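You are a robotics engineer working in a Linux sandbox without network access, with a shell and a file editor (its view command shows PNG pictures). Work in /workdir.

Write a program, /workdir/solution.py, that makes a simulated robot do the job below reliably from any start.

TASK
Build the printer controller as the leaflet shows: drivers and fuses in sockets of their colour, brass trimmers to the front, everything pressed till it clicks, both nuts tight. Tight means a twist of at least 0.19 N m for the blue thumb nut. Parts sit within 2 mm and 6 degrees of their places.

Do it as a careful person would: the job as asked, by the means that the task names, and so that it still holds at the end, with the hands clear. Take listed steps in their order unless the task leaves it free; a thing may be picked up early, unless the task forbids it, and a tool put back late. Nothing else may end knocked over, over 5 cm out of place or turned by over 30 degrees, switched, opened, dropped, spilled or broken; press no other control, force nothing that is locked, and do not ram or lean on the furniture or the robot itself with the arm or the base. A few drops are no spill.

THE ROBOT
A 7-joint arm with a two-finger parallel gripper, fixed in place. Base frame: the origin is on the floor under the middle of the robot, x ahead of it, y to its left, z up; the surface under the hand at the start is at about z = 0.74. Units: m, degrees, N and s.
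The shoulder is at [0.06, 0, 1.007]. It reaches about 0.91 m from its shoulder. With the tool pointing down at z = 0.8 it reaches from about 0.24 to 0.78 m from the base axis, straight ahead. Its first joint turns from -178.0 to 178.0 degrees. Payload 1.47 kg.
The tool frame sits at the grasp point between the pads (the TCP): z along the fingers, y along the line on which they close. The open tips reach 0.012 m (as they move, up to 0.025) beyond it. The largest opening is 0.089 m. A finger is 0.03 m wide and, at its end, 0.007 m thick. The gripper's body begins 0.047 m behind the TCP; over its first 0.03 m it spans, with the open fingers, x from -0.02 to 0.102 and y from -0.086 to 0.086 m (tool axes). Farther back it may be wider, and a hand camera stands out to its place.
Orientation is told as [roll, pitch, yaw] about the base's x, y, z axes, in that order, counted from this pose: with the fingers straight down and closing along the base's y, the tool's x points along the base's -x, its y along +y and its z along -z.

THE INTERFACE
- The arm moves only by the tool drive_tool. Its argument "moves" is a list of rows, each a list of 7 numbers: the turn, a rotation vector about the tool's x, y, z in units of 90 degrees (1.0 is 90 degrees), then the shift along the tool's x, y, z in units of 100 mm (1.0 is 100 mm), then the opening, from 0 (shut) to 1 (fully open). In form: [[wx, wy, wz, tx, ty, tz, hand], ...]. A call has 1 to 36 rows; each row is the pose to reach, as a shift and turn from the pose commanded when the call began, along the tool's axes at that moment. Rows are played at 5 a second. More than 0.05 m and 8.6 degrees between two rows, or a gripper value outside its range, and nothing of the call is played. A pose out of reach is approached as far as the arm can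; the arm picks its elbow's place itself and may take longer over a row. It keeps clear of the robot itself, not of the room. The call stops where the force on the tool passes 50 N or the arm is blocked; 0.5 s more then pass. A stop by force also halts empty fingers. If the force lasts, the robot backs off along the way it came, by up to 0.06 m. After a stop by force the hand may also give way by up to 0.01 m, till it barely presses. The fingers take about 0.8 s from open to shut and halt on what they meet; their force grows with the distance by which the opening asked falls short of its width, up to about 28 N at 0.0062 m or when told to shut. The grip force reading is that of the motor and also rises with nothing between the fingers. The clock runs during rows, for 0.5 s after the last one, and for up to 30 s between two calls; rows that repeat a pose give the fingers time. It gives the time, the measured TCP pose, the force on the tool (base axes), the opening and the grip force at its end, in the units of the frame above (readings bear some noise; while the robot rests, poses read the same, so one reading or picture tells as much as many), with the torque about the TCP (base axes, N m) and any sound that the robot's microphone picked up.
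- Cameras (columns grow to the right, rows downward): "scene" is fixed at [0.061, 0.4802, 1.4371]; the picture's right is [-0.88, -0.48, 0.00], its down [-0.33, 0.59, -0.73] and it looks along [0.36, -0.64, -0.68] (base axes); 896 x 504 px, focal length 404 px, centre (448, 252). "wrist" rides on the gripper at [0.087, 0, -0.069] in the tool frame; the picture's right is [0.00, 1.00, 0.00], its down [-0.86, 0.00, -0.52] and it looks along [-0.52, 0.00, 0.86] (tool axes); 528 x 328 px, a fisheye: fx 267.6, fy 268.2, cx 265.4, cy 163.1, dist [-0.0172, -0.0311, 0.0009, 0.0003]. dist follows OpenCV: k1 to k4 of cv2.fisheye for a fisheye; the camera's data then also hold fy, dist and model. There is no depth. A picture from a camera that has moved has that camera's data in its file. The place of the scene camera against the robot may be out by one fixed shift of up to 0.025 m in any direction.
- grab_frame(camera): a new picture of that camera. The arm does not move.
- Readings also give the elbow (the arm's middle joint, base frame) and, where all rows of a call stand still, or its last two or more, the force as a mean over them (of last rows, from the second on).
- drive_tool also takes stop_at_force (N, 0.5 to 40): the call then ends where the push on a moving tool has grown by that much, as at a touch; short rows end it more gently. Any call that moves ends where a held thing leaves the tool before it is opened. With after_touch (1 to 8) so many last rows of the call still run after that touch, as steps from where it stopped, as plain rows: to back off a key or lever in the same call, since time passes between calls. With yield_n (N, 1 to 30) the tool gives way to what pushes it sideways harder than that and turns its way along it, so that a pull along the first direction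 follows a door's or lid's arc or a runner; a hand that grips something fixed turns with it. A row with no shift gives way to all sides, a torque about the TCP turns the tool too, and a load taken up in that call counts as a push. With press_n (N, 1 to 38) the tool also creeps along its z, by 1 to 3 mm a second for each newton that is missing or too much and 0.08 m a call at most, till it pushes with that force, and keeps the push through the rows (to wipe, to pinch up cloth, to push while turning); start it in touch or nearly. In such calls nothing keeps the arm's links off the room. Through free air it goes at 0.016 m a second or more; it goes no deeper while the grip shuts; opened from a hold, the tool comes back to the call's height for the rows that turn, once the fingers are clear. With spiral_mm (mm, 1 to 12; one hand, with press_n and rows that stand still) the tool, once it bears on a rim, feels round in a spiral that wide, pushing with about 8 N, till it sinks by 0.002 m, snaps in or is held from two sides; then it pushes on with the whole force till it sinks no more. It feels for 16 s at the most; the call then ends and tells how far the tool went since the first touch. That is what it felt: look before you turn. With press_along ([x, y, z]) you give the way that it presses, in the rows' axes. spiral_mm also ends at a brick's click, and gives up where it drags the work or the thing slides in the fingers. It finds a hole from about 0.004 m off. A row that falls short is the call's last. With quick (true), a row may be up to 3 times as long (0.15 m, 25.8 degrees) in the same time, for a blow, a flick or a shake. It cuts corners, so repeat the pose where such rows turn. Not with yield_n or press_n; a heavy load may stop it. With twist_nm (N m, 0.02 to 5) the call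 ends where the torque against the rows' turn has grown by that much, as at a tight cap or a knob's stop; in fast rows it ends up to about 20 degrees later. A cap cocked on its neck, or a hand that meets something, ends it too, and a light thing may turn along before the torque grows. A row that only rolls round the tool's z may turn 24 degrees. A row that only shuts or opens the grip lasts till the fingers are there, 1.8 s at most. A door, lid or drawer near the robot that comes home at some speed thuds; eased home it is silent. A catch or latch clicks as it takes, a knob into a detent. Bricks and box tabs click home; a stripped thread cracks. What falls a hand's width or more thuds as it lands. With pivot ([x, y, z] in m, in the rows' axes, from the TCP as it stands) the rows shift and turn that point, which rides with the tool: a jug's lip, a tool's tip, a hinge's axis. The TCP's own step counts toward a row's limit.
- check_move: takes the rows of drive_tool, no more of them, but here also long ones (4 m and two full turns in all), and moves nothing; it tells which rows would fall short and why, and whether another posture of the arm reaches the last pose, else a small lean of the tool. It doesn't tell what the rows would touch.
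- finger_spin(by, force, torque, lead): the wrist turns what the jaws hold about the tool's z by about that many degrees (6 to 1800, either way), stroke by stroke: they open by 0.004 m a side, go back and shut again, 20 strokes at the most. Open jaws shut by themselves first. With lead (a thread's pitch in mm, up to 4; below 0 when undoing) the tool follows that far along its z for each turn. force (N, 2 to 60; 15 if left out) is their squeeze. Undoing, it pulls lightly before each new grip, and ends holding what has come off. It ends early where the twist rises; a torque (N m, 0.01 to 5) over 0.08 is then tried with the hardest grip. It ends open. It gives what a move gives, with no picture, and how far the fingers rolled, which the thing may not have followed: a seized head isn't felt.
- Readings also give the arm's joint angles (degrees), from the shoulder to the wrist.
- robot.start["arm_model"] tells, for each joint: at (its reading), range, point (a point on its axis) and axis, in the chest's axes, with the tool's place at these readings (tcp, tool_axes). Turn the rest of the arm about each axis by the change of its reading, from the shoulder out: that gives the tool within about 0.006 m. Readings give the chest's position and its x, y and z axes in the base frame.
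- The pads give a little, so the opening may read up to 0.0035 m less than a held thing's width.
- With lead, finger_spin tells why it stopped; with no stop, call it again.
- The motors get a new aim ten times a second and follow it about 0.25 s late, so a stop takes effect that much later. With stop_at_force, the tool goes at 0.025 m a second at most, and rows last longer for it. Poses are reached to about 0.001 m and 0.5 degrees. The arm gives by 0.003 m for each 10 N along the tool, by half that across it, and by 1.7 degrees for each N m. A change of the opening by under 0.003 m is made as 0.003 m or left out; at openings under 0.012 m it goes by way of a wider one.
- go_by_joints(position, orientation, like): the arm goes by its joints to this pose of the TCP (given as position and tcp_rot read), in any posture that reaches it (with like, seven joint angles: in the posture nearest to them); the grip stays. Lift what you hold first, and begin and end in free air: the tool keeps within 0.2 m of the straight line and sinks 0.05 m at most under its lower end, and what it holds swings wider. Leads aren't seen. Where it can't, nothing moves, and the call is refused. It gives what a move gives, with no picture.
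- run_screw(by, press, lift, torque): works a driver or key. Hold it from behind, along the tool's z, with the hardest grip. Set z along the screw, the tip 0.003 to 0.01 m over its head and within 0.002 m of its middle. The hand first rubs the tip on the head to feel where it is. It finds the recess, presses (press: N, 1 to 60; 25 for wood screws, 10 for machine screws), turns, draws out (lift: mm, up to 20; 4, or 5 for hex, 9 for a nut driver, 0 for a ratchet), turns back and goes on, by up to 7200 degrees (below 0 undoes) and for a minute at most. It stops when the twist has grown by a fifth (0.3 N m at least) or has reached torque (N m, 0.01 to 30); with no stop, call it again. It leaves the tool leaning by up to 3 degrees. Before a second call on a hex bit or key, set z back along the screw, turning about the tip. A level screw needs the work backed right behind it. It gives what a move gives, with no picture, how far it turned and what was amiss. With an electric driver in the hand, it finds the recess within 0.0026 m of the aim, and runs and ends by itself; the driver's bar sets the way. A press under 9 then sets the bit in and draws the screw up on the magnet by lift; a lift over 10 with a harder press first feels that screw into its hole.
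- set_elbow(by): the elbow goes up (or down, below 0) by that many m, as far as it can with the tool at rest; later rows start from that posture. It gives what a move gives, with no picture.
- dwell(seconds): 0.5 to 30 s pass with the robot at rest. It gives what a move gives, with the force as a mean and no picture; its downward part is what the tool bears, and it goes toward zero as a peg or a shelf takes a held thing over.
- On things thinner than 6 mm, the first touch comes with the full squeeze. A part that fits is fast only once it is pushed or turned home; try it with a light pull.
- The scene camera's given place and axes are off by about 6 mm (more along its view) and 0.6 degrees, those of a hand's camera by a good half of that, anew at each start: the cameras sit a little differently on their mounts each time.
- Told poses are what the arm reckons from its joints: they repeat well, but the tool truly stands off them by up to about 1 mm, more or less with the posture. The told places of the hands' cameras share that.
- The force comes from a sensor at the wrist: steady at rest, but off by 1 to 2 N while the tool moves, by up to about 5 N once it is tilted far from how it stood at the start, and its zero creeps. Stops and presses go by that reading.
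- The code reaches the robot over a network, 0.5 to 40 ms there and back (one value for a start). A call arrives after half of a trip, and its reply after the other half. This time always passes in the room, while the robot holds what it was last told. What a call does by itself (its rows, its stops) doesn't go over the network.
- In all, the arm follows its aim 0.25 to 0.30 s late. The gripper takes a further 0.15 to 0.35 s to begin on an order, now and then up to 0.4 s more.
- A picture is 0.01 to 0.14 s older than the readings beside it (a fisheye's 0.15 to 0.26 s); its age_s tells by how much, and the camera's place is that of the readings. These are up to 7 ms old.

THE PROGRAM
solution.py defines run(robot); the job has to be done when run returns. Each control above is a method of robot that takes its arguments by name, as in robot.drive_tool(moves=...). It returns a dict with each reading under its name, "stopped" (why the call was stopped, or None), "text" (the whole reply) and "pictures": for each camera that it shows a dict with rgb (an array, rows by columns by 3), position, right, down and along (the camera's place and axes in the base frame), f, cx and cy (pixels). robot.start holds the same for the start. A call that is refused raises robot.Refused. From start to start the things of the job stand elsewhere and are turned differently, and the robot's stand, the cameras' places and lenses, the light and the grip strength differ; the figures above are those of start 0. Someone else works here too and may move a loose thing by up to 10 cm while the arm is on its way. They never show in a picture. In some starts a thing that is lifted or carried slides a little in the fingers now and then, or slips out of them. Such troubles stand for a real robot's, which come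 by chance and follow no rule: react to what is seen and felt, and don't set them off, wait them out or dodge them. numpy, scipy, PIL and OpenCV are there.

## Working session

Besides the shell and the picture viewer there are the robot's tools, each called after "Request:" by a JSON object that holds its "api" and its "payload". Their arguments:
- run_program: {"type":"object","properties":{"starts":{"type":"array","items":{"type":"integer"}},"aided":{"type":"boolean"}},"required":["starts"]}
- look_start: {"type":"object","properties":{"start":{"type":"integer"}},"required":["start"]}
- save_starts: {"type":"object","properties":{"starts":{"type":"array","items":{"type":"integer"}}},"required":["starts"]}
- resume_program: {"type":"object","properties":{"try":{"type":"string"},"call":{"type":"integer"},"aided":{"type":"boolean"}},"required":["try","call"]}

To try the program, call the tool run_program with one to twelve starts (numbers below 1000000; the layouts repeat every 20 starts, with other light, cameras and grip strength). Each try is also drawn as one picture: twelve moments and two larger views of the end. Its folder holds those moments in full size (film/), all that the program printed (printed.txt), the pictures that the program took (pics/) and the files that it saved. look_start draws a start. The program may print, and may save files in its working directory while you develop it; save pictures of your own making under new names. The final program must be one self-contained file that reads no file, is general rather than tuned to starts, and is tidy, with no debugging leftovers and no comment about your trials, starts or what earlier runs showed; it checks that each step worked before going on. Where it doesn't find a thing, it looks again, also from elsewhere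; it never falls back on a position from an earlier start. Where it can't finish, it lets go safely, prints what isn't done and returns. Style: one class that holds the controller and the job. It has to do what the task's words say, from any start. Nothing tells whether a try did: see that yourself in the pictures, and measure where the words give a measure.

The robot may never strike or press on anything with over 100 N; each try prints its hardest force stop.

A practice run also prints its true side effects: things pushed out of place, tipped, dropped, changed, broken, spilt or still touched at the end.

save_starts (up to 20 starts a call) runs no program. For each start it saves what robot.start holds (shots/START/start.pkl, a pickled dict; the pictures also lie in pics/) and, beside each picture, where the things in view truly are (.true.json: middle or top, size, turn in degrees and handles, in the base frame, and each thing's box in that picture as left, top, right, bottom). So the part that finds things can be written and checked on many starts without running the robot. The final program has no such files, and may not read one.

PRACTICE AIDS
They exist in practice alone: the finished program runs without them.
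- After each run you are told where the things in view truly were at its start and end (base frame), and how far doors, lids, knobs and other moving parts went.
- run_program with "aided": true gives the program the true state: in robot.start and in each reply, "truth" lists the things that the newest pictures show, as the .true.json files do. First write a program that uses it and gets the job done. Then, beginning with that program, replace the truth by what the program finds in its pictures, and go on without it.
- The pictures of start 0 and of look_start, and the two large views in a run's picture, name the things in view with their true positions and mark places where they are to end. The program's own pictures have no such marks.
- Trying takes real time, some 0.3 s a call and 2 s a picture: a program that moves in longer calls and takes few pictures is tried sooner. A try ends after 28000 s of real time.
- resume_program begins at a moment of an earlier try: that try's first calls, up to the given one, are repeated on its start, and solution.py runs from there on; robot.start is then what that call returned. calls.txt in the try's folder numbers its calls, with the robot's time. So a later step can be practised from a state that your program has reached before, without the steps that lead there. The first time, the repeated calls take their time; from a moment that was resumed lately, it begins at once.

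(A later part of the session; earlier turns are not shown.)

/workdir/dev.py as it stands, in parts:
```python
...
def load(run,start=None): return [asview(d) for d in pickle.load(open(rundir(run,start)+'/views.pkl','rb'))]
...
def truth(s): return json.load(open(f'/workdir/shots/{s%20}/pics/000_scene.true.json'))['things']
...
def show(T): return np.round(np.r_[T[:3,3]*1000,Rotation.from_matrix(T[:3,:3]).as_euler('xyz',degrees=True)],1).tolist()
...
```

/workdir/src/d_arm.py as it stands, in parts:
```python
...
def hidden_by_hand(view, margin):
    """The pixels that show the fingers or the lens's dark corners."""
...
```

```bash
cd /workdir && sed -n 1,330p src/f_class.py
```

```text
class ControllerBuilder:
    """The arm's controller and the job."""

    def __init__(self, robot):
        self.robot, self.clicked = robot, False
        self.note(robot.start)
        self.aim, self.opening = self.tool, 1.0
        picture = robot.start["pictures"]["wrist"]
        axes = Rotation.from_matrix(np.c_[picture["right"], picture["down"], picture["along"]])
        self.mount = self.told_mount = inv(self.tool) @ pose(picture["position"], axes.as_matrix())
        self.table = 0.74
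        self.base = self.held = self.loose = self.usual = None
        self.fixed, self.holder = np.zeros((2, *BENCH_CELLS[::-1]), np.float32)
        self.views, self.spots, self.fitted, self.bad_grips, self.bad_guesses = [], [], [], [], []
        self.upset = set(FUSES)

    # ------------------------------------------------------------ moving

    def note(self, reply):
        axes = Rotation.from_euler("xyz", reply["tcp_rot"], degrees=True).as_matrix() @ np.diag([-1, 1, -1])
        self.tool, self.gap = pose(reply["position"], axes), reply["finger_gap"]
        self.joints, self.elbow = reply["joint angles"], np.array(reply["elbow"])
        self.clicked |= any(sound in reply["text"] for sound in ("snap", "click"))
        return reply

    def rows(self, poses):
        rows, last = [], np.zeros(3)
        for T in poses:
            step = inv(self.aim) @ T
            short = Rotation.from_matrix(step[:3, :3]).as_rotvec(degrees=True)
            last = min(short, short - 360 * unit(short + 1e-9), key=lambda way: np.linalg.norm(way - last))
            rows.append([*map(float, last / 90), *map(float, step[:3, 3] * 10), self.opening])
        return rows

    def play(self, poses, **options):
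        """One call along the poses; tells whether it ran to its end."""
        reply = self.note(self.robot.drive_tool(moves=self.rows(poses), **options))
        distance, angle = apart(self.tool, poses[-1])
        on_aim = not reply["stopped"] and "press_n" not in options and distance < 3 * MM and angle < 2
        self.aim = poses[-1] if on_aim else self.tool
        return not reply["stopped"] and distance < 15 * MM and angle < 4

    def rest(self):
        self.note(self.robot.dwell(seconds=0.8))
        self.aim = self.tool

    def move(self, *goals, step=0.045):
        poses = subdivide([self.aim, *goals], step, 7.5)
        for first in range(0, len(poses), 22):
            if not self.play(poses[first:first + 22]):
                raise Trouble("the arm stopped short")

    def settle(self, goal):
        """Goes to a pose nearby as exactly as the arm can."""
        for _ in range(2):
            distance, angle = apart(self.tool, goal)
            if distance < 0.5 * MM and angle < 0.5:
                break
            self.move(goal, step=0.01)
            self.rest()

    def creep(self, goal, force, step):
        """Goes toward a pose till something is touched; tells how much higher the tool stays."""
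        poses = subdivide([self.aim, goal], step, 2)
        all(self.play(poses[first:first + 36], stop_at_force=force) for first in range(0, len(poses), 36))
        return self.tool[2, 3] - goal[2, 3]

    def feel(self, goal):
        """Goes down to where a touch is due, at a pose or just under it."""
        if self.creep(shift(0, 0, -5 * MM) @ goal, 4, 1 * MM) < 1 * MM:
            raise Trouble("nothing was felt at its place")

    def press(self, force, aside=0 * Z, **options):
        """Pushes straight down."""
        self.play([shift(aside * share) @ self.aim for share in (0.25, 0.5, 0.75, 1, 1, 1)], press_n=force,
                  press_along=[*map(float, -self.aim[2, :3])], **options)

    def lift(self, by, step=0.01):
        self.move(shift(0, 0, by) @ self.aim, step=step)

    def set_gap(self, gap):
        self.opening = opening_for(gap)
        self.play([self.aim] * 3)

    def obstacles(self):
        return np.maximum.reduce([self.loose, self.fixed, self.holder])

    def overlap(self, tool, gap, heights):
        """How much of the hand (cubic mm) would be inside things."""
        points, volumes = hand_points(round(gap, 3))
        points = apply(tool, points)
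        return volumes[points[:, 2] - self.table < heights[cells_of(points, self.base)]].sum()

    def safe_height(self, stances):
        """The least height of the TCP at which the hand and its load pass well over everything."""
        if self.loose is None:
            return self.table + TRAVEL
        points = hand_points(round(max(self.gap, self.opening * FULL_GAP), 2))[0][::3]
        if self.held:
            points = np.r_[points, apply(self.held.pose, self.held.part.model.points)]
        heights, needed = np.maximum(widened(self.obstacles(), 22 * MM), 18 * MM), 0
        for T in map(from_stance, stances):
            there = apply(T, points)
            needed = max(needed, np.max(heights[cells_of(there, self.base)] - there[:, 2] + T[2, 3]))
        return self.table + min(needed + 15 * MM, TRAVEL + 0.04)

    def route(self, goal):
        """A way to a pose that the arm can follow: up, round the robot, and down. None if there is none."""
        start = to_stance(self.aim, -self.joints[6])
        ends = [to_stance(goal)]
        if abs(ends[0][3]) > 150:
            ends.append(to_stance(goal, -ends[0][3]))
        for end in ends:
            stances = np.linspace(start, end, 2 + int(np.max(np.abs(end - start) / (6, 0.04, 0.04, 20, 20, 20)))) 
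            stances[:, 2] = np.maximum(stances[:, 2], self.safe_height(stances))
            for stance in [*stances] * 2:
                stance[1] -= overstretch(from_stance(stance))
            poses = [*map(from_stance, stances), goal]
            if "every row is in reach" in self.robot.check_move(moves=self.rows(poses))["text"]:
                return poses
        return None

    def mend_posture(self, always=False):
        """The elbow wanders off as the hand moves about; this brings it back over the line from shoulder to hand."""
        if abs(self.joints[2]) > 65 or always:
            angle, _, _, roll, *_ = to_stance(self.aim)
            roll = np.clip(roll, -120, 120)
            goal = from_stance((angle, 0.42, self.table + 0.22, roll, 0, 0))
            self.move(*self.route(goal) or [shift(0, 0, 0.1) @ self.aim])
            log('mend', np.round(self.joints))
            self.note(self.robot.go_by_joints(position=goal[:3, 3].tolist(), like=[angle, -15, 0, 130, 0, 60, -roll],
                                              orientation=[0, 0, wrap(angle + roll + 180)]))
            log('mended', np.round(self.joints), apart(self.tool, goal))
            self.rest()

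    def travel(self, goal):
        poses = self.route(goal)
        if not poses:
            self.mend_posture(always=True)
            poses = self.route(goal)
        if not poses:
            raise Trouble("a pose is out of reach")
        self.move(*poses)

    def best_in_reach(self, options):
        """The cheapest of some options whose tool pose, and the one that is to follow it, the arm can get to."""
        options = [option for option in options if roll_of(option.tool) < 165 and not overstretch(option.tool)]
        for option in sorted(options, key=lambda option: option.cost + 20 * max(roll_of(option.tool) - 135, 0))[:60]:
            if all(self.route(T) for T in (option.tool, *getattr(option, "then", ()))):
                return option
        raise Trouble("no pose for it is in reach")

    # ------------------------------------------------------------ looking

    def look(self):
        self.rest()
        picture = self.robot.grab_frame(camera="wrist")["pictures"]["wrist"]
        view = Record(tool=self.tool, gap=self.gap, camera=self.tool @ self.mount, softness=0.85,
                      rgb=picture["rgb"].astype(np.float32) / 255, size=picture["rgb"].shape[1::-1],
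                      focal=np.array([picture["f"], picture["fy"]]), centre=np.array([picture["cx"], picture["cy"]]),
                      lens=np.r_[picture["dist"][::-1], 1])
        view.hidden = hidden_by_hand(view, 9 if self.mount is self.told_mount else 2)
        return view

    def sight_pose(self, point, distance, side, tilt):
        """The pose from which the camera sees a point a little above the picture's middle, clear of the fingers."""
        T = hand_pose((0, 0, 0), side, tilt)
        return shift(point - apply(T @ self.mount, unit(np.array([0, -0.1, 1])) * distance)) @ T

    def go_see(self, point, distance, sides, tilts):
        """Looks at a point from the first of these stances that is in reach, else from farther out."""
        outward = unit((point - SHOULDER) * (1, 1, 0))
        stances = itertools.product((0, 0.05, -0.05, 0.1), sides, tilts)
        self.opening = 1.0
        self.mend_posture()
        self.travel(self.best_in_reach(Record(tool=self.sight_pose(point + away * outward, distance, side, tilt),
                                              cost=1000 * rank) for rank, (away, side, tilt) in enumerate(stances)).tool)
        return self.look()

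    def close_views(self, point, distance):
        """Two looks at a point from different sides, with the hand and the line of sight clear of things."""
        heights, views = widened(self.obstacles(), 8 * MM) + 10 * MM, []
        self.opening = 1.0
        for _ in range(2):
            self.mend_posture()
            options = []
            for side, tilt, farther in itertools.product(range(0, 360, 30), (0, 20, -15, 40), (0, 0.04, 0.09)):
                T = self.sight_pose(point, distance + farther, side, tilt)
                sight = np.linspace(point, (T @ self.mount)[:3, 3], 20)[2:]
                cost = 300 * np.sum(self.fixed[cells_of(sight, self.base)] > sight[:, 2] - self.table)
                cost += self.overlap(T, FULL_GAP, heights) + 6000 * farther + 5 * abs(tilt) + apart(T, self.tool)[1]
                cost += sum(30 * max(90 - apart(T, view.tool)[1], 0) for view in views)
                options.append(Record(tool=T, cost=cost))
            self.travel(self.best_in_reach(options).tool)
            views.append(self.look())
        return views

    # ------------------------------------------------------------ getting to know the bench

    def find_base(self):
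        """The white cover stands out from afar; the dull base is then looked for in front of it."""
        for angle in bearing(self.tool[:3, 3]) + np.array([0, 45, -45, 90, -90, 22, -22]):
            if abs(angle) > 135:
                continue
            point = SHOULDER + apply(turn(Z, angle), (0.5, 0, self.table))
            view = self.go_see(point, 0.45, [angle], [25, 10])
            likeness, T = find_large(view, COVER.model, shift(point) @ turn(Z, angle - 90), 0.45, 90)
            for ahead in (0.13, 0.22, 0) if likeness > 0.55 else ():
                guess = level(T @ shift(0, -ahead, 0), self.table)
                view = self.go_see(guess[:3, 3], 0.3, [bearing(guess[:3, 3])], [10, 25])
                likeness, base = find_large(view, BASE, guess, 0.24, 30)
                result = fit([view], BASE, base, (10, 10, 5, 0.1, 0.1, 5), (3, 2, 1))
                if result and likeness > 0.45 and result.score > 0.35:
                    return level(result.pose, self.table)
        raise Trouble("the base was not found")

    def calibrate(self, model, T):
        """Looks at a fixed thing from all round: tells its pose, and sets how the camera really sits on the hand."""
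        stances = ((-135, 0, 0.23), (-90, 25, 0.2), (-45, 0, 0.23), (0, 10, 0.21), (45, 0, 0.23), (90, 25, 0.2),
                   (135, 0, 0.23))
        views = [self.go_see(T[:3, 3], distance, [bearing(T[:3, 3]) + roll], [tilt]) for roll, tilt, distance in stances]
        self.mount, T = solve_mount(views, model, T, self.mount, self.told_mount)
        return T

    def survey(self):
        """Looks over the whole bench, and notes where things stand and how high."""
        back = heading(self.base[:3, 1])
        points = [(0.02 + x * s, y, 0) for y, s in ((0.14, 1), (0, -1), (-0.15, 1)) for x in (-0.3, -0.15, 0, 0.15, 0.3)]
        self.views = [self.go_see(point, 0.25, [back, back + 80, back - 80], [25, 12])
                      for point in apply(self.base, points)]
        self.usual = table_tone(self.views, self.base)
        for view in self.views:
            view.bare, view.pale = bare_table(view, self.usual), colourless(view, self.usual)
        self.chart()
        if (T := find_holder(self.views, self.spots)) is not None:
            for view in self.views:
                view.bare |= grow(draw(view, HOLDER.model, T) > 0, 3) & ~view.pale.hidden
            self.chart()
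            self.holder = solid_heights(HOLDER.model, T, self.base)
            self.spots += [spot_at(apply(T, (0, s * SLOT_Y * MM, 0)), area=0) for s in SIDES]

    def chart(self):
        """Draws the map of loose things from the survey's pictures, and lists the spots where small parts may be."""
        self.loose, bench = height_map(self.views, self.base)
        self.loose[widened(self.fixed, 4 * MM) > 0] = 0
        free = self.loose > 0
        for part in (BOARD, COVER):
            T = None if part in self.fitted else next(self.large_sightings(part), None)
            if T is not None:
                free &= ~self.flatten(part, T, STAND + part.size[2])
        self.spots = spots_on(free, self.base)
        self.loose[~bench] = 50 * MM

    def flatten(self, part, T, height):
        """Lowers the map where a part is known to be, or to have been; tells those cells."""
        cells = widened(solid_heights(part.model, T, self.base), 4 * MM) > 0
        self.loose[cells] = np.minimum(self.loose[cells], height)
        return cells

    def large_sightings(self, part):
        usual = apply(self.base, (0, 0.13 if part is COVER else -0.14, 0.25))
        for view in sorted(self.views, key=lambda view: np.linalg.norm(view.camera[:3, 3] - usual)):
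            below = shift(*view.camera[:2, 3], self.table + STAND) @ pose(rot=self.base[:3, :3])
            likeness, T = find_large(view, part.model, below, 0.26, part.period // 2)
            if likeness > 0.5:
                yield T

    def rests_of(self, part):
        return part.rests + part.falls if part in self.upset else part.rests

    def promise(self, part, spot):
        """How like the part a spot of the survey looked, and where; each vain visit counts against it."""
        if part not in spot.matches:
            matches = []
            for view in views_of(self.views, spot.at)[:2]:
                score, T = find_small(view, part, self.rests_of(part), spot.at, spot.search, 30)[0]
                matches.append((score - 0.2 * (score > 0.4 and not has_its_colour([view], part, T, self.usual)), T))
            matches = matches or [(0, shift(spot.at))]
            alone = spot.area < (3.4 * part.radius) ** 2 and self.loose[cells_of(spot.at, self.base)] < 50 * MM
            spot.matches[part] = np.mean([score for score, _ in matches]) + 0.15 * alone, matches[0][1]
        score, T = spot.matches[part]
        visits = sum(tried is part and apart(T, S)[0] < 15 * MM for tried, S in self.bad_guesses)
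        return score - 0.2 * visits, T

    def guesses(self, part, count, least):
        if part.tips < 0:
            yield from itertools.islice(self.large_sightings(part), 2)
            return
        for _ in range(count):
            score, T = max((self.promise(part, spot) for spot in self.spots), key=lambda match: match[0],
                           default=(0, None))
            log('ranked', part.name, round(float(score), 2), T is not None and show(T)[:2])
            if score > least:
                yield T

    def inspect(self, part, T):
        """The exact pose of a part that should be near T, or None."""
        middle = apply(T, part.middle)
        if part.tips < 0:
            views = self.close_views(middle, 0.2)
            _, T = find_large(views[0], part.model, T, 0.2, 10)
            result = fit(views, part.model, T, (5, 5, 2, 1, 1, 3), (3, 2, 1, 1))
            log('inspect', part.name, result and (show(result.pose), round(result.score, 2)))
            found = result and result.score > 0.4
        else:
            views = self.close_views(middle, 0.16)
            result = recognise(views, part, self.rests_of(part), np.r_[middle[:2], self.table], 18 * MM)
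            log('inspect', part.name, result and (show(result.pose), round(result.score, 2), round(result.likeness, 2), bool(has_its_colour(views, part, result.pose, self.usual))))
            found = result and result.score + result.likeness > 1.1 and has_its_colour(views, part, result.pose, self.usual)
        if not found:
            return None
        T = laid_flat(part, result.pose, self.table)
        return result.pose if T is None else fit(views, part.model, T, (2, 2, 0.05, 0.05, 0.05, 2)).pose

    def locate(self, part):
        """Inspects the likeliest places. If the part is at none of them, surveys the bench anew, and in the end
        searches those pictures all over."""
        for stage, (count, least) in enumerate(((3, 0.68), (4, 0.6), (8, 0.45))):
            if stage == 1:
                self.survey()
            if stage == 2:
                self.spots += [spot_at(point, search=20 * MM)
                               for point in bench_points(self.base, 0)[45:300:15, 15:400:15].reshape(-1, 3)]
            for guess in self.guesses(part, count, least):
                if (T := self.inspect(part, guess)) is not None:
                    return T
                self.bad_guesses.append((part, guess))
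        raise Trouble("it was not found")
```

```bash
cd /workdir && sed -n 331,800p src/f_class.py
```

```text
    # ------------------------------------------------------------ taking and putting down

    def seat_for(self, part, seat, hold):
        """Of the seat's poses that look the same, the one that suits the hand with this hold best; or None."""
        seats = [seat @ turn(Z, yaw) for yaw in range(0, 360, part.period)]
        if hold[2, 2] > -0.7:
            return None
        if abs(hold[2, 2]) < 0.93:
            return min(seats, key=lambda S: (S @ inv(hold))[:3, 0] @ self.base[:3, 1])
        best = min(seats, key=lambda S: roll_of(S @ inv(hold)))
        return best if roll_of(best @ inv(hold)) < 140 else None

    def choose_grip(self, part, T, seat, detour):
        """The grip that keeps clearest of other things; one that can fit the part at once is preferred."""
        own = widened(solid_heights(part.model, T, self.base), 4 * MM) > 0
        known = np.maximum(self.fixed, self.holder)
        heights, grips = np.maximum(self.loose * ~own, known), []
        flat = np.abs(T[2, :3]).max() > 0.995 and footing(part, T)[0][2, 3] < self.table + 2 * MM
        for grip in [*top_grips(part, T, lambda points: self.table + known[cells_of(points, self.base)]),
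                     *(slanted_grips(part, T) if flat else ())]:
            across = abs(grip.tool[:3, 1] @ T[:3, 0]) > 0.7
            direct = part in FUSES and across if grip.slanted else grip.plain and upright(T)
            grip.seat = self.seat_for(part, seat, inv(grip.tool) @ T) if direct else None
            grip.cost += self.overlap(grip.tool, grip.gap, heights) * (5 if grip.slanted else 1)
            if grip.seat is None and not grip.slanted:
                grip.cost += 1e6 if part in FUSES and upright(T) else detour
            if part in FUSES and across == upright(T):
                grip.cost += 700
            grip.cost += sum(2000 for tool in self.bad_grips if np.all(np.less(apart(tool, grip.tool), (5 * MM, 10))))
            grips.append(grip)
        grip = self.best_in_reach(grips)
        log('grip', part.name, show(inv(T) @ grip.tool), 'cost', round(grip.cost), 'w', round(grip.width / MM, 1), 'gap', round(grip.gap / MM, 1), 'share', round(getattr(grip, 'share', 0), 2), 'skew', getattr(grip, 'skew', 0), round(getattr(grip, 'stagger', 0) / MM), 'slanted' * grip.slanted, 'direct' * (grip.seat is not None))
        return grip

    def take(self, part, T, grip):
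        """Looks once more from just above the part, then grips it."""
        above = shift(0, 0, part.size[2] + 12 * MM)
        self.mend_posture()
        self.opening = opening_for(grip.gap)
        self.travel(above @ grip.tool)
        result = fit([self.look()], part.model, T, (2, 2, 0.05, 0.05, 0.05, 4))
        log('hover', result and (show(result.pose), round(result.score, 2), 'off', twist_between(T, result.pose)[:2] / MM))
        if not result or result.score < 0.35 or apart(result.pose, T)[0] > 4 * MM:
            raise Trouble("it is no longer where it was")
        tool, T = result.pose @ inv(T) @ grip.tool, result.pose
        self.settle(above @ tool)
        self.bad_grips.append(tool)
        if grip.slanted:
            self.creep(shift(0, 0, 3 * MM) @ tool, 5, 2.5 * MM)
            short = self.creep(shift(0, 0, -2.5 * MM) @ tool, 3, 0.6 * MM)
            log('slant touch', short / MM - 2.5)
            self.rest()
            self.settle(shift(0, 0, 0.5 * MM) @ pose(np.r_[tool[:2, 3], self.tool[2, 3]], tool[:3, :3]))
            short = self.tool[2, 3] - tool[2, 3]
        else:
            short = self.creep(tool, 5, 2 * MM)
        log('short', round(short / MM, 1))
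        if short > (2.5 * MM if upright(T) else 1.8 * MM):
            raise Trouble("a finger met something")
        self.rest()
        self.set_gap(0)
        least = grip.width - 3 * MM if upright(T) or grip.slanted else 3 * MM
        if not least < self.gap < grip.width + 3 * MM:
            raise Trouble("the grip missed it")
        self.bad_grips.pop()
        hold = inv(tool) @ T
        hold = pose(hold[:3, 3] + (inv(self.tool) @ tool)[:3, 3] * (1, 0, 1), hold[:3, :3])
        self.held = Record(part=part, pose=hold, rest=T, width=self.gap)
        middle = apply(T, part.middle)
        self.spots = [spot for spot in self.spots if np.linalg.norm((spot.at - middle)[:2]) > 0.7 * part.radius]
        self.flatten(part, T, max(footing(part, T)[0][2, 3] - self.table, 0) * 1.2)
        self.lift(12 * MM, 3 * MM)

    def release(self, play=9 * MM):
        gap, self.held = self.held.width + play, None
        self.set_gap(gap)
        self.lift(30 * MM)

    def free_spots(self):
        """The roomiest places on the bench within easy reach."""
        points = bench_points(self.base, 0)
        room = cv2.distanceTransform(np.uint8(self.obstacles() == 0), cv2.DIST_L2, 5) * CELL
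        reach = np.linalg.norm((points - SHOULDER)[..., :2], axis=2)
        merit = np.minimum(room, 0.055) - 0.3 * np.maximum(np.abs(reach - 0.42) - 0.1, 0)
        merit -= 0.02 * np.linalg.norm(points - self.base[:3, 3], axis=2)
        for _ in range(8):
            cell = np.unravel_index(merit.argmax(), merit.shape)
            yield points[cell], merit[cell]
            merit[np.linalg.norm(points - points[cell], axis=2) < 0.04] = -1

    def choose_place(self, rest):
        """A free place for the held part, lying as in the pose rest, with room for the grip that is to follow."""
        part, heights, options = self.held.part, widened(self.obstacles(), 8 * MM), []
        lying = inv(footing(part, rest)[0]) @ rest
        for (point, merit), yaw in itertools.product(self.free_spots(), range(0, 360, 15)):
            T = shift(point) @ turn(Z, yaw) @ lying
            tool = T @ inv(self.held.pose)
            cost = self.overlap(tool, self.held.width + 9 * MM, heights) + roll_of(tool) - 2e4 * merit
            then = list(slanted_grips(part, T))[:1]
            for grip in then:
                cost += 3 * self.overlap(grip.tool, grip.gap, heights) + 4 * abs(roll_of(grip.tool) - 80)
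            options.append(Record(tool=shift(0, 0, 10 * MM) @ tool, cost=cost, pose=T, then=[grip.tool for grip in then]))
        return self.best_in_reach(options)

    def put_down(self, rest):
        """Sets the held part on a free place; tells its pose there."""
        part = self.held.part
        for _ in range(3):
            place = self.choose_place(rest)
            self.travel(place.tool)
            short = self.creep(shift(0, 0, -14 * MM) @ place.tool, 3, 1 * MM)
            log('put down', show(place.pose), 'cost', round(place.cost), 'touch', round(short / MM - 4, 1))
            self.rest()
            self.loose = np.maximum(self.loose, solid_heights(part.model, place.pose, self.base))
            if short < 9 * MM:
                break
            self.lift(15 * MM)
        self.release()
        self.spots.append(spot_at(apply(place.pose, part.middle)))
        self.spots[-1].matches[part] = 1.2, place.pose
        return place.pose

    def fetch(self, part, seat):
        """Gets the part into the hand in a way that suits its seat, moving or turning it over first if need be."""
        T = self.locate(part)
        for detour in (300, 3000, 3e4, 3e4, 3e4):
            grip = self.choose_grip(part, T, seat, detour)
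            self.take(part, T, grip)
            if grip.seat is not None:
                return grip.seat
            rest = self.held.rest
            T = self.inspect(part, self.put_down(turn(grip.tool[:3, 1], -90) @ rest if grip.slanted else rest))
            if T is None:
                raise Trouble("it did not stay where it was put")
        raise Trouble("no grip on it suits its seat")

    # ------------------------------------------------------------ fitting

    def check_hold(self):
        """Looks how the part sits in the fingers."""
        held, view = self.held, self.look()
        if self.gap < held.width - 2 * MM:
            self.held = None
            raise Trouble("it slipped out of the fingers")
        result = fit([view], held.part.model, self.tool @ held.pose, (1.5, 0.7, 0.7, 0.3, 3, 0.5), axes=self.tool[:3, :3])
        if result:
            tw = twist_between(held.pose, inv(self.tool) @ result.pose)
            log('in hand', round(result.score, 2), tw[:3] / MM, np.degrees(tw[3:]), 'gap', round((self.gap - held.width) / MM, 1))
            if result.score > 0.45 and np.linalg.norm(tw[:3]) > 2.2 * MM:
                held.pose = inv(self.tool) @ result.pose

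    def offer(self, seat):
        """Brings the held part over its seat and lowers it till it touches; tells the tool's pose for the seat."""
        entry = self.held.part.entry
        self.travel(shift(0, 0, entry + 12 * MM) @ seat @ inv(self.held.pose))
        self.check_hold()
        goal = seat @ inv(self.held.pose)
        self.settle(shift(0, 0, entry + 3 * MM) @ goal)
        self.feel(goal)
        return goal

    def comb(self, goal):
        """Slides a blade lightly to and fro across its slot till it sinks in; a firm push would tip it in the fingers."""
        self.press(3)
        for step in np.repeat((0.6, -0.6, 0.6, -0.6), (2, 4, 6, 8)):
            log('comb', self.base[:3, :3].T @ (self.tool[:3, 3] - goal[:3, 3]) / MM)
            if self.tool[2, 3] - goal[2, 3] < 2.5 * MM:
                return
            self.press(3, aside=self.base[:3, 1] * step * MM)

    def insert(self, seat):
        """Puts the held part in its place and presses it till it clicks. The cover has no catch."""
        part, self.clicked = self.held.part, False
        goal = self.offer(seat)
        if part in FUSES:
            self.comb(goal)
        self.press(7)
        log('offered', self.base[:3, :3].T @ (self.tool[:3, 3] - goal[:3, 3]) / MM)
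        if self.tool[2, 3] - goal[2, 3] > 3 * MM and not self.clicked:
            self.press(10, spiral_mm=3)
            log('spiralled', self.base[:3, :3].T @ (self.tool[:3, 3] - goal[:3, 3]) / MM)
            if self.tool[2, 3] - goal[2, 3] > 3.3 * MM and not self.clicked:
                raise Trouble("it did not go into its place")
        for force in (16, 26):
            if not self.clicked and part is not COVER and self.tool[2, 3] > goal[2, 3] - 1.5 * MM:
                self.press(force)
        log('pressed', self.base[:3, :3].T @ (self.tool[:3, 3] - goal[:3, 3]) / MM, self.clicked)
        self.press(3)
        self.release()
        if not self.clicked and part is not COVER:
            self.push_home(part, seat)

    def push_home(self, part, seat):
        """Presses on a part that sits in its place with the shut fingertips."""
        top = apply(seat, (0, -2 * MM, 1.6 * MM) if part is BOARD else (0, 2 * MM * (part in DRIVERS), part.size[2]))
        goal = hand_pose(top + tip_reach(0) * Z, heading(self.base[:3, 1]) + 90)
        self.opening = 0
        self.travel(shift(0, 0, 15 * MM) @ goal)
        self.rest()
        self.settle(shift(0, 0, 10 * MM) @ goal)
        self.feel(goal)
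        log('tips touch', (self.tool[:3, 3] - goal[:3, 3]) / MM)
        for force in (20, 35):
            if not self.clicked:
                self.press(force)
        log('pushed', (self.tool[:3, 3] - goal[:3, 3]) / MM, self.clicked)
        self.press(3)
        self.lift(30 * MM)
        if not self.clicked:
            raise Trouble("it did not click")

    def screw_on(self, seat):
        """Sets the held nut on its stud and turns it down till the twist tells that it is tight."""
        goal = self.offer(seat)
        self.press(4)
        log('nut offered', (self.tool[:3, 3] - goal[:3, 3]) / MM)
        self.held, rolled, tight = None, 0, False
        while rolled < 4000 and not tight:
            reply = self.note(self.robot.finger_spin(by=1080, force=15, torque=NUT_TWIST, lead=NUT_PITCH))
            rolled, tight = rolled + max(reply["fingers rolled"], 100), "rose to the torque" in reply["text"]
            log('spun', (self.tool[:3, 3] - goal[:3, 3]) / MM, rolled, reply['stopped'])
        self.aim, self.opening = self.tool, opening_for(self.gap)
        self.lift(30 * MM)
        if not tight or rolled < 1500:
            raise Trouble("it did not come tight on the cover")

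    def recover(self):
        """Frees the hand, setting down whatever it still holds loose."""
        self.rest()
        if self.held and not self.clicked and self.gap > self.held.width - 2 * MM:
            self.lift(30 * MM)
            self.put_down(self.held.rest)
        else:
            self.held = None
            self.set_gap(self.gap + 6 * MM)
            self.lift(30 * MM)

    def fit_part(self, part, seat):
        for _ in range(6):
            self.clicked = False
            try:
                (self.screw_on if part is NUT else self.insert)(self.fetch(part, seat))
            except (Trouble, self.robot.Refused) as trouble:
                print(f"{part.name}: {trouble}")
                log('TROUBLE', part.name, trouble)
                self.upset.add(part)
                self.recover()
                if not self.clicked:
                    continue
            self.fitted.append(part)
            self.fixed = np.maximum(self.fixed, solid_heights(part.model, seat, self.base))
            return
        raise Trouble(f"the {part.name} is not fitted")

    def prepare(self):
        self.base = self.calibrate(BASE, self.find_base())
        self.fixed = solid_heights(BASE, self.base, self.base)
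        self.survey()
```

```bash
cd /workdir && cat src/z_dev.py dev.py x1.py mk.sh ed.py nt lg
```

```text
import pickle, time, sys, traceback
np.set_printoptions(precision=1, suppress=True, linewidth=200)
SHOTS = []
_look = ControllerBuilder.look
def _logged_look(self):
    v = _look(self)
    v.joints = self.joints
    f = sys._getframe(1); names = []
    while f and len(names) < 5:
        if f.f_code.co_name[0] != '<': names.append(f.f_code.co_name)
        f = f.f_back
    v.name = '<'.join(names); v.number = len(SHOTS); v.step = len(self.fitted)
    if self.held: v.hold, v.part = self.held.pose, self.held.part.name
    SHOTS.append(packed(v))
    return v
ControllerBuilder.look = _logged_look
def packed(v):
    d = dict(vars(v)); d['rgb'] = np.uint8(np.round(v.rgb * 255)); d.pop('hidden'); d.pop('bare', 0); d.pop('pale', 0); return d
def unpacked(d):
    v = Record(**d); v.rgb = v.rgb.astype(np.float32) / 255; v.hidden = hidden_by_hand(v, 2); return v
def show(T):
    return np.round(np.r_[T[:3, 3] * 1000, Rotation.from_matrix(T[:3, :3]).as_euler('xyz', degrees=True)], 1).tolist()

LOG = open('log.txt', 'w')
_KEEP = ('stops so far', 'mean force','clock','position','tcp_rot','ft_force','torque','finger_gap','grasp_force','joint angles','elbow','chest position','chest axes',"joints allow a turn about the tool's z of")
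def log(*a):
    print('#', *[str(x).replace('np.float64', '').replace('array', '') for x in a], file=LOG, flush=True)
LIMIT = [3500]
class Spy:
    def __init__(self, robot, n=0):
        self.r, self.start, self.n, self.Refused, self.spent = robot, robot.start, n, robot.Refused, 0
    def __getattr__(self, name):
        def call(**kw):
            self.n += 1
            if self.n > LIMIT[0]: raise KeyboardInterrupt('call limit')
            f = sys._getframe(1); who = []
            while f and len(who) < 4:
                if f.f_code.co_name not in ('play', 'move', '<genexpr>', '<listcomp>', '<lambda>', 'run', '_logged_look'): who.append(f.f_code.co_name)
                f = f.f_back
            t = time.time(); o = getattr(self.r, name)(**kw); self.spent += time.time() - t
            extra = [l.replace('the force on the tool changed by as much as was asked; the commanded pose now lies on the', 'TOUCH').split(" row's line")[0][:420] for l in o['text'].split('\n') if l.split(':')[0] not in _KEEP]
            opts = {k: v for k, v in kw.items() if k not in ('moves', 'press_along')}
            def out(*a): print(self.n, *a, file=LOG, flush=True)
            if name == 'check_move':
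                if 'every row' not in o['text']: out('check', '<'.join(who[1:3]), o['text'][18:130])
            elif name == 'grab_frame': out('picture', len(SHOTS), '<'.join(who[1:]))
            elif name != 'dwell' or extra:
                out('<'.join(who[:2]), name if name != 'drive_tool' else len(kw['moves']), *opts.values(), *np.round(np.array(o['position']) * 1000, 1), o['tcp_rot'], 'F', o['ft_force'], 'g', round(o['finger_gap'] * 1000, 1), 'q7', int(o['joint angles'][6]), *extra)
            return o
        return call
ALL = {p.name: p for p in [BOARD, COVER, *SMALL_PARTS]}
def checkpoint(b, tag):
    b.rest()
    d = {k: v for k, v in vars(b).items() if k not in ('robot', 'views', 'fitted', 'held')}
    d['upset'] = [p.name for p in b.upset]; d['bad_guesses'] = [(p.name, T) for p, T in b.bad_guesses]
    d['spots'] = [Record(**{**vars(s), 'matches': {p.name: m for p, m in s.matches.items()}}) for s in b.spots]
    d['fitted'] = [p.name for p in b.fitted]; d['n'] = b.robot.n
    d['held'] = b.held and {**vars(b.held), 'part': b.held.part.name}
    if b.views is not getattr(checkpoint, 'last', None):
        checkpoint.last, checkpoint.file = b.views, f'survey_{tag}.pkl'
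        pickle.dump([packed(v) for v in b.views], open(checkpoint.file, 'wb'))
    d['survey_file'] = checkpoint.file
    for k in ('loose', 'fixed', 'holder'): d[k] = cv2.imencode('.png', np.uint16(d[k] * 1e5))[1]
    pickle.dump(d, open(f'state_{tag}.pkl', 'wb'))
    log(f'==== checkpoint {tag} call {b.robot.n} real {time.time() - T0:.0f} sim {b.robot.spent:.0f}')
def restore(robot, folder, tag):
    d = pickle.load(open(f'{folder}/state_{tag}.pkl', 'rb'))
    b = ControllerBuilder.__new__(ControllerBuilder)
    b.robot = robot and Spy(robot, d['n'])
    b.views = [unpacked(v) for v in pickle.load(open(f'{folder}/{d.pop("survey_file")}', 'rb'))]
    b.bad_grips = []; vars(b).update(d); b.fitted = [ALL[n] for n in b.fitted]
    b.upset = {ALL[n] for n in d.get('upset', [f.name for f in FUSES])}; b.bad_guesses = [(ALL[n], T) for n, T in d.get('bad_guesses', [])]
    b.usual = table_tone(b.views, b.base)
    for s in b.spots: s.matches = {ALL[n]: m for n, m in s.matches.items()}; s.search = getattr(s, 'search', 8 * MM)
    if b.held: b.held = Record(**{**b.held, 'part': ALL[b.held['part']]})
    for k in ('loose', 'fixed', 'holder'): setattr(b, k, cv2.imdecode(d[k], -1).astype(np.float32) / 1e5 if k in d else 0 * b.loose)
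    return b
T0 = time.time()
def dev_run(robot, resume=None, until=99, body=None, only=None, limit=3500):
    LIMIT[0] = limit
    import warnings; warnings.simplefilter('ignore')
    try:
        if resume: b = restore(robot, '/workdir/runs/' + resume[0], resume[1])
        else:
            b = ControllerBuilder(Spy(robot)); b.prepare()
            log('base', show(b.base), 'mount', twist_between(b.told_mount, b.mount)[:3] / MM, len(b.spots), 'spots')
        if body: return body(b)
        for i, (part, seat) in list(enumerate(leaflet()))[len(b.fitted):until]:
            if only and i not in only: continue
            checkpoint(b, i)
            b.fit_part(part, b.base @ seat)
        checkpoint(b, len(b.fitted))
    except BaseException:
        print(traceback.format_exc()[-400:] if not isinstance(sys.exc_info()[1], Trouble) else sys.exc_info()[1]); log('END', traceback.format_exc())
    finally:
        pickle.dump(SHOTS, open('views.pkl', 'wb'))
import os; os.environ["OPENBLAS_NUM_THREADS"]="1"
import pickle,sys,time,json,glob
for _f in sorted(glob.glob('/workdir/src/[a-y]_*.py')): exec(compile(open(_f).read(),_f,'exec'))
np.set_printoptions(precision=2,suppress=True,linewidth=190)
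from vw import grid,label
def asview(d):
    v=Record(**d); v.rgb=v.rgb.astype(np.float32)/255; v.hidden=hidden_by_hand(v,2); return v
def rundir(run,start=None): return sorted(glob.glob(f'/workdir/runs/{run}_start{"*" if start is None else start}'))[0]
def load(run,start=None): return [asview(d) for d in pickle.load(open(rundir(run,start)+'/views.pkl','rb'))]
def picview(p,tool,gap,corr=np.eye(4),name=''):
    told=pose(p['position'],Rotation.from_matrix(np.c_[p['right'],p['down'],p['along']]).as_matrix())
    return asview(dict(camera=told@corr,focal=np.array([p['f'],p['fy']]),centre=np.array([p['cx'],p['cy']]),lens=np.r_[p['dist'][::-1],1],size=(528,328),rgb=p['rgb'],softness=0.85,tool=tool,gap=gap,name=name))
def oldload(run):
    C=pickle.load(open('/workdir/cal3.pkl','rb'))[1]
    return [picview(s['pic'],pose(s['p'],s['R']),s['gap'],C,s['name']) for s in pickle.load(open(rundir(run)+'/shots.pkl','rb')) if 'fy' in s['pic']]
def startview(s):
    st=pickle.load(open(f'/workdir/shots/{s}/start.pkl','rb'))
    return picview(st['pictures']['wrist'],pose(st['position'],Rotation.from_euler('xyz',st['tcp_rot'],degrees=True).as_matrix()@np.diag([-1,1,-1])),st['finger_gap'])
def truth(s): return json.load(open(f'/workdir/shots/{s%20}/pics/000_scene.true.json'))['things']
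def u8(rgb,g=1): return np.ascontiguousarray(np.clip(rgb[...,::-1]*255*g,0,255).astype(np.uint8))
def overlay(v,items,window=None,k=4,raw=False,margin=8):
    if window is None: window=window_round(v,apply(items[0][1],items[0][0].points),margin)
    l,t,r,b=window
    im=cv2.resize(v.rgb[t:b,l:r,::-1],None,fx=k,fy=k,interpolation=cv2.INTER_CUBIC)
    im=np.clip(im*235/max(np.percentile(im,99.5),0.25),0,255).astype(np.uint8)
    if not raw:
      for m,T in items:
        f=m.shade[draw(v,m,T,window,k)]
        e=(f!=np.roll(f,1,0))|(f!=np.roll(f,1,1)); im[e]=(0.4*im[e]+0.6*np.array([0,255,255])).astype(np.uint8)
    return np.ascontiguousarray(im[::-1,::-1] if v.lens is not None else im)
def pad(im,w,h):
    s=min(1,w/im.shape[1],h/im.shape[0]); im=cv2.resize(im,None,fx=s,fy=s,interpolation=cv2.INTER_AREA) if s<1 else im
    o=np.zeros((h,w,3),np.uint8); o[:im.shape[0],:im.shape[1]]=im[:h,:w]; return o
def show(T): return np.round(np.r_[T[:3,3]*1000,Rotation.from_matrix(T[:3,:3]).as_euler('xyz',degrees=True)],1).tolist()
def P(x,y,z,yaw): return shift(x*MM,y*MM,z*MM)@turn(Z,yaw)
def surveyed(run,st):
    base,mount=pickle.load(open(rundir(run,st)+'/cal.pkl','rb'))[:2]
    vs=[v for v in load(run,st) if 'survey' in v.name or 'listcomp' in v.name]
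    for v in vs: v.camera=v.tool@mount; v.hidden=hidden_by_hand(v,2)
    return base,vs
PB={p.name.replace(' driver',' stepper driver').replace('heat sink','small heat sink').replace('terminal','green terminal'):p for p in SMALL_PARTS}
def state(run,st,tag):
    d=pickle.load(open(f'{rundir(run,st)}/state_{tag}.pkl','rb'))
    for k in ('loose','fixed','holder')[:2+('holder' in d)]: d[k]=cv2.imdecode(d[k],-1).astype(np.float32)/1e5
    return Record(**d)
ALL={p.name:p for p in [BOARD,COVER,*SMALL_PARTS]}
def R6(x,y,z,a,b,c): return pose(np.array([x,y,z])*MM,Rotation.from_euler('xyz',[a,b,c],degrees=True).as_matrix())
def crop(v,p,items,h=45,k=3,raw=False):
    u=project(v,p); l,t=int(np.clip(u[0]-h,0,528-2*h)),int(np.clip(u[1]-h,0,328-2*h))
    return overlay(v,items,(l,t,l+2*h,t+2*h),k=k,raw=raw)
def log(*a): print(*[str(x).replace('np.float64','') for x in a])
def run(robot):
    dev_run(robot, only=[0, 11, 12], limit=600)
#!/bin/bash
# mk.sh [extra files]: solution.py = src/[a-y]_*.py + extras
cd /workdir; cat src/[a-y]_*.py "$@" > solution.py; python3 -m py_compile solution.py
def sub(f,*pairs):
    f='/workdir/src/'+f; s=open(f).read()
    for a,b in zip(pairs[::2],pairs[1::2]):
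        assert a in s,a
        s=s.replace(a,b)
    open(f,'w').write(s)
def between(f,a,b,new):
    f='/workdir/src/'+f; s=open(f).read(); i=s.index(a); j=s.index(b,i) if b else len(s)
    open(f,'w').write(s[:i]+new+s[j:])
#!/bin/bash
# nt run start [from-checkpoint] : compact notes
grep "^#" runs/$1_start$2/log.txt | grep -v "^# mend" | awk -v c="$3" 'c==""||$0~"checkpoint "c" "{on=1} on' | sed 's/^# //; s/[(),]//g; s/  */ /g; s/\[ /[/g' | awk '/^comb/{sub(/^comb \[[^ ]* /,"[");printf "%s",$0; next} {print}' | cut -c1-${4:-330}
#!/bin/bash
# lg run start from to : raw log between call numbers
awk -v a=$3 -v b=$4 '/^[0-9]/{n=$1} n>=a&&n<=b' runs/$1_start$2/log.txt | grep -v " picture " | cut -c1-${5:-230}
```

```bash
cd /workdir && ls; ls tries 2>/dev/null | tail -20; ls -d */ | head -30
```

```text
__pycache__
base.py
cal3.pkl
dev.py
dev0.py
dims.py
ed.py
lg
mk.sh
nt
old
pics
runs
shots
solution.py
src
start0
t.py
t2.py
v
vw.py
x1.py
__pycache__/
old/
pics/
runs/
shots/
src/
start0/
v/
```

```bash
cd /workdir && cat > t.py <<'E'
from dev import *
vs=load('025',19)
print(len(vs))
table=0.74
for i,v in enumerate(vs):
    v.hidden=hidden_by_hand(v,9)
    print(i,v.name,show(v.tool))
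print([ (t['name'],t.get('middle'),t.get('turn')) for t in truth(19) if 'cover' in t['name'] or 'board' in t['name']])
E
python3 t.py; cat runs/025_start19/log.txt | cut -c1-200 | head -60
```

```text
16
0 go_see<find_base<prepare<dev_run<run [464.0, 206.8, 1090.3, -179.9, -25.1, 27.2]
1 go_see<find_base<prepare<dev_run<run [295.5, 431.9, 945.2, 180.0, -9.8, 61.2]
2 go_see<find_base<prepare<dev_run<run [229.4, 369.2, 944.7, 179.9, -10.0, 65.6]
3 go_see<find_base<prepare<dev_run<run [389.7, 519.2, 945.7, 179.9, -9.9, 57.9]
4 go_see<find_base<prepare<dev_run<run [199.3, 433.0, 1089.3, 179.9, -25.1, 71.7]
5 go_see<find_base<prepare<dev_run<run [301.4, 417.5, 945.7, -179.7, -10.1, 60.2]
6 go_see<find_base<prepare<dev_run<run [236.0, 356.2, 945.5, 179.9, -10.1, 63.3]
7 go_see<find_base<prepare<dev_run<run [397.3, 506.4, 944.9, -179.8, -9.9, 56.4]
8 go_see<find_base<prepare<dev_run<run [492.3, -139.3, 1091.6, 179.7, -25.2, -17.6]
9 go_see<find_base<prepare<dev_run<run [-145.5, 405.6, 1092.1, 179.8, -25.1, 116.9]
10 go_see<find_base<prepare<dev_run<run [266.0, -402.6, 1090.5, -179.9, -25.0, -63.2]
11 go_see<find_base<prepare<dev_run<run [357.2, 342.3, 1088.2, 179.8, -24.6, 49.1]
12 go_see<find_base<prepare<dev_run<run [300.4, 422.7, 945.6, 180.0, -10.3, 60.3]
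13 go_see<find_base<prepare<dev_run<run [233.9, 360.3, 945.3, -179.7, -10.1, 64.2]
14 go_see<find_base<prepare<dev_run<run [394.4, 509.8, 944.7, 179.5, -9.9, 57.2]
15 go_see<find_base<prepare<dev_run<run [510.7, 40.4, 1088.8, 180.0, -24.9, 5.1]
[('controller cover', None, None), ('controller board', None, None)]
3 travel<go_see 22 463.1 206.1 1086.4 [7.6, 20.8, -132.3] F [0.7, -0.3, 1.0] g 88.8 q7 -21
4 travel<go_see 4 463.9 206.8 1090.3 [-0.2, 25.2, -152.9] F [0.6, -0.3, 1.0] g 88.8 q7 -4
6 picture 0 go_see<find_base<prepare
9 travel<go_see 14 295.2 432.3 945.3 [0.1, 9.8, -118.8] F [0.1, -0.4, 0.8] g 88.8 q7 0
11 picture 1 go_see<find_base<prepare
14 travel<go_see 5 229.3 369.3 944.7 [0.1, 10.0, -114.4] F [0.1, -0.2, 0.7] g 88.8 q7 -10
16 picture 2 go_see<find_base<prepare
19 travel<go_see 8 389.9 519.3 945.7 [0.1, 9.9, -122.2] F [0.3, -0.3, 0.9] g 88.8 q7 8
21 picture 3 go_see<find_base<prepare
24 travel<go_see 12 199.2 433.1 1089.1 [0.1, 25.1, -108.3] F [0.4, -0.7, 1.5] g 88.8 q7 -13
26 picture 4 go_see<find_base<prepare
29 travel<go_see 6 301.7 417.4 945.3 [-0.4, 10.1, -119.9] F [0.1, -0.2, 1.0] g 88.8 q7 -2
31 picture 5 go_see<find_base<prepare
34 travel<go_see 5 235.8 355.9 945.5 [0.1, 10.1, -116.7] F [0.3, -0.2, 0.8] g 88.8 q7 -10
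36 picture 6 go_see<find_base<prepare
39 travel<go_see 8 397.6 506.6 944.7 [-0.2, 9.9, -123.6] F [0.1, -0.1, 0.6] g 88.8 q7 8
41 picture 7 go_see<find_base<prepare
44 travel<go_see 22 541.7 -30.3 1063.5 [0.1, 22.1, 176.7] F [0.8, 0.2, 0.8] g 88.8 q7 0
45 travel<go_see 6 492.1 -139.7 1091.6 [0.3, 25.2, 162.3] F [0.8, 0.4, 0.5] g 88.8 q7 2
47 picture 8 go_see<find_base<prepare
50 travel<go_see 22 388.5 314.2 1092.0 [0.2, 25.0, -136.1] F [0.4, -0.5, 1.4] g 88.8 q7 -9
51 travel<go_see 22 -81.3 432.3 1091.6 [0.1, 25.1, -72.1] F [-0.2, -0.5, 1.3] g 88.8 q7 -21
52 travel<go_see 4 -145.9 405.4 1092.2 [0.2, 25.2, -63.0] F [-0.3, -0.4, 1.1] g 88.8 q7 -23
54 picture 9 go_see<find_base<prepare
57 travel<go_see 22 327.3 368.9 1089.9 [-0.3, 24.9, -126.1] F [0.3, -0.5, 1.7] g 88.8 q7 -10
58 travel<go_see 22 505.0 -92.0 1088.6 [-0.1, 24.8, 168.4] F [0.4, 0.3, 0.5] g 88.8 q7 1
59 travel<go_see 18 265.7 -402.7 1090.5 [-0.2, 25.0, 116.8] F [0.2, 1.2, -0.6] g 88.8 q7 12
61 picture 10 go_see<find_base<prepare
64 travel<go_see 22 512.9 -8.8 1089.3 [0.1, 25.0, 179.1] F [0.6, 0.3, 0.6] g 88.8 q7 0
65 travel<go_see 18 356.9 342.6 1088.4 [0.3, 24.6, -130.9] F [0.6, -0.6, 1.4] g 88.8 q7 -9
67 picture 11 go_see<find_base<prepare
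70 travel<go_see 6 300.2 423.1 945.5 [0.0, 10.2, -119.7] F [0.2, -0.2, 1.0] g 88.8 q7 -1
72 picture 12 go_see<find_base<prepare
75 travel<go_see 5 233.6 360.1 945.3 [-0.2, 10.1, -115.7] F [0.3, -0.2, 0.7] g 88.8 q7 -11
77 picture 13 go_see<find_base<prepare
80 travel<go_see 8 394.5 510.2 944.4 [0.5, 9.9, -122.8] F [0.2, -0.2, 0.8] g 88.8 q7 8
82 picture 14 go_see<find_base<prepare
85 travel<go_see 20 510.6 40.0 1088.7 [-0.1, 24.9, -175.0] F [0.8, 0.2, 0.9] g 88.8 q7 -2
87 picture 15 go_see<find_base<prepare
# END Traceback (most recent call last):
  File "solution.py", line 1626, in dev_run
    b = ControllerBuilder(Spy(robot)); b.prepare()
                                       ~~~~~~~~~^^
  File "solution.py", line 1537, in prepare
    self.base = self.calibrate(BASE, self.find_base())
                                     ~~~~~~~~~~~~~~^^
  File "solution.py", line 1167, in find_base
    raise Trouble("the base was not found")
<run_path>.Trouble: the base was not found
```

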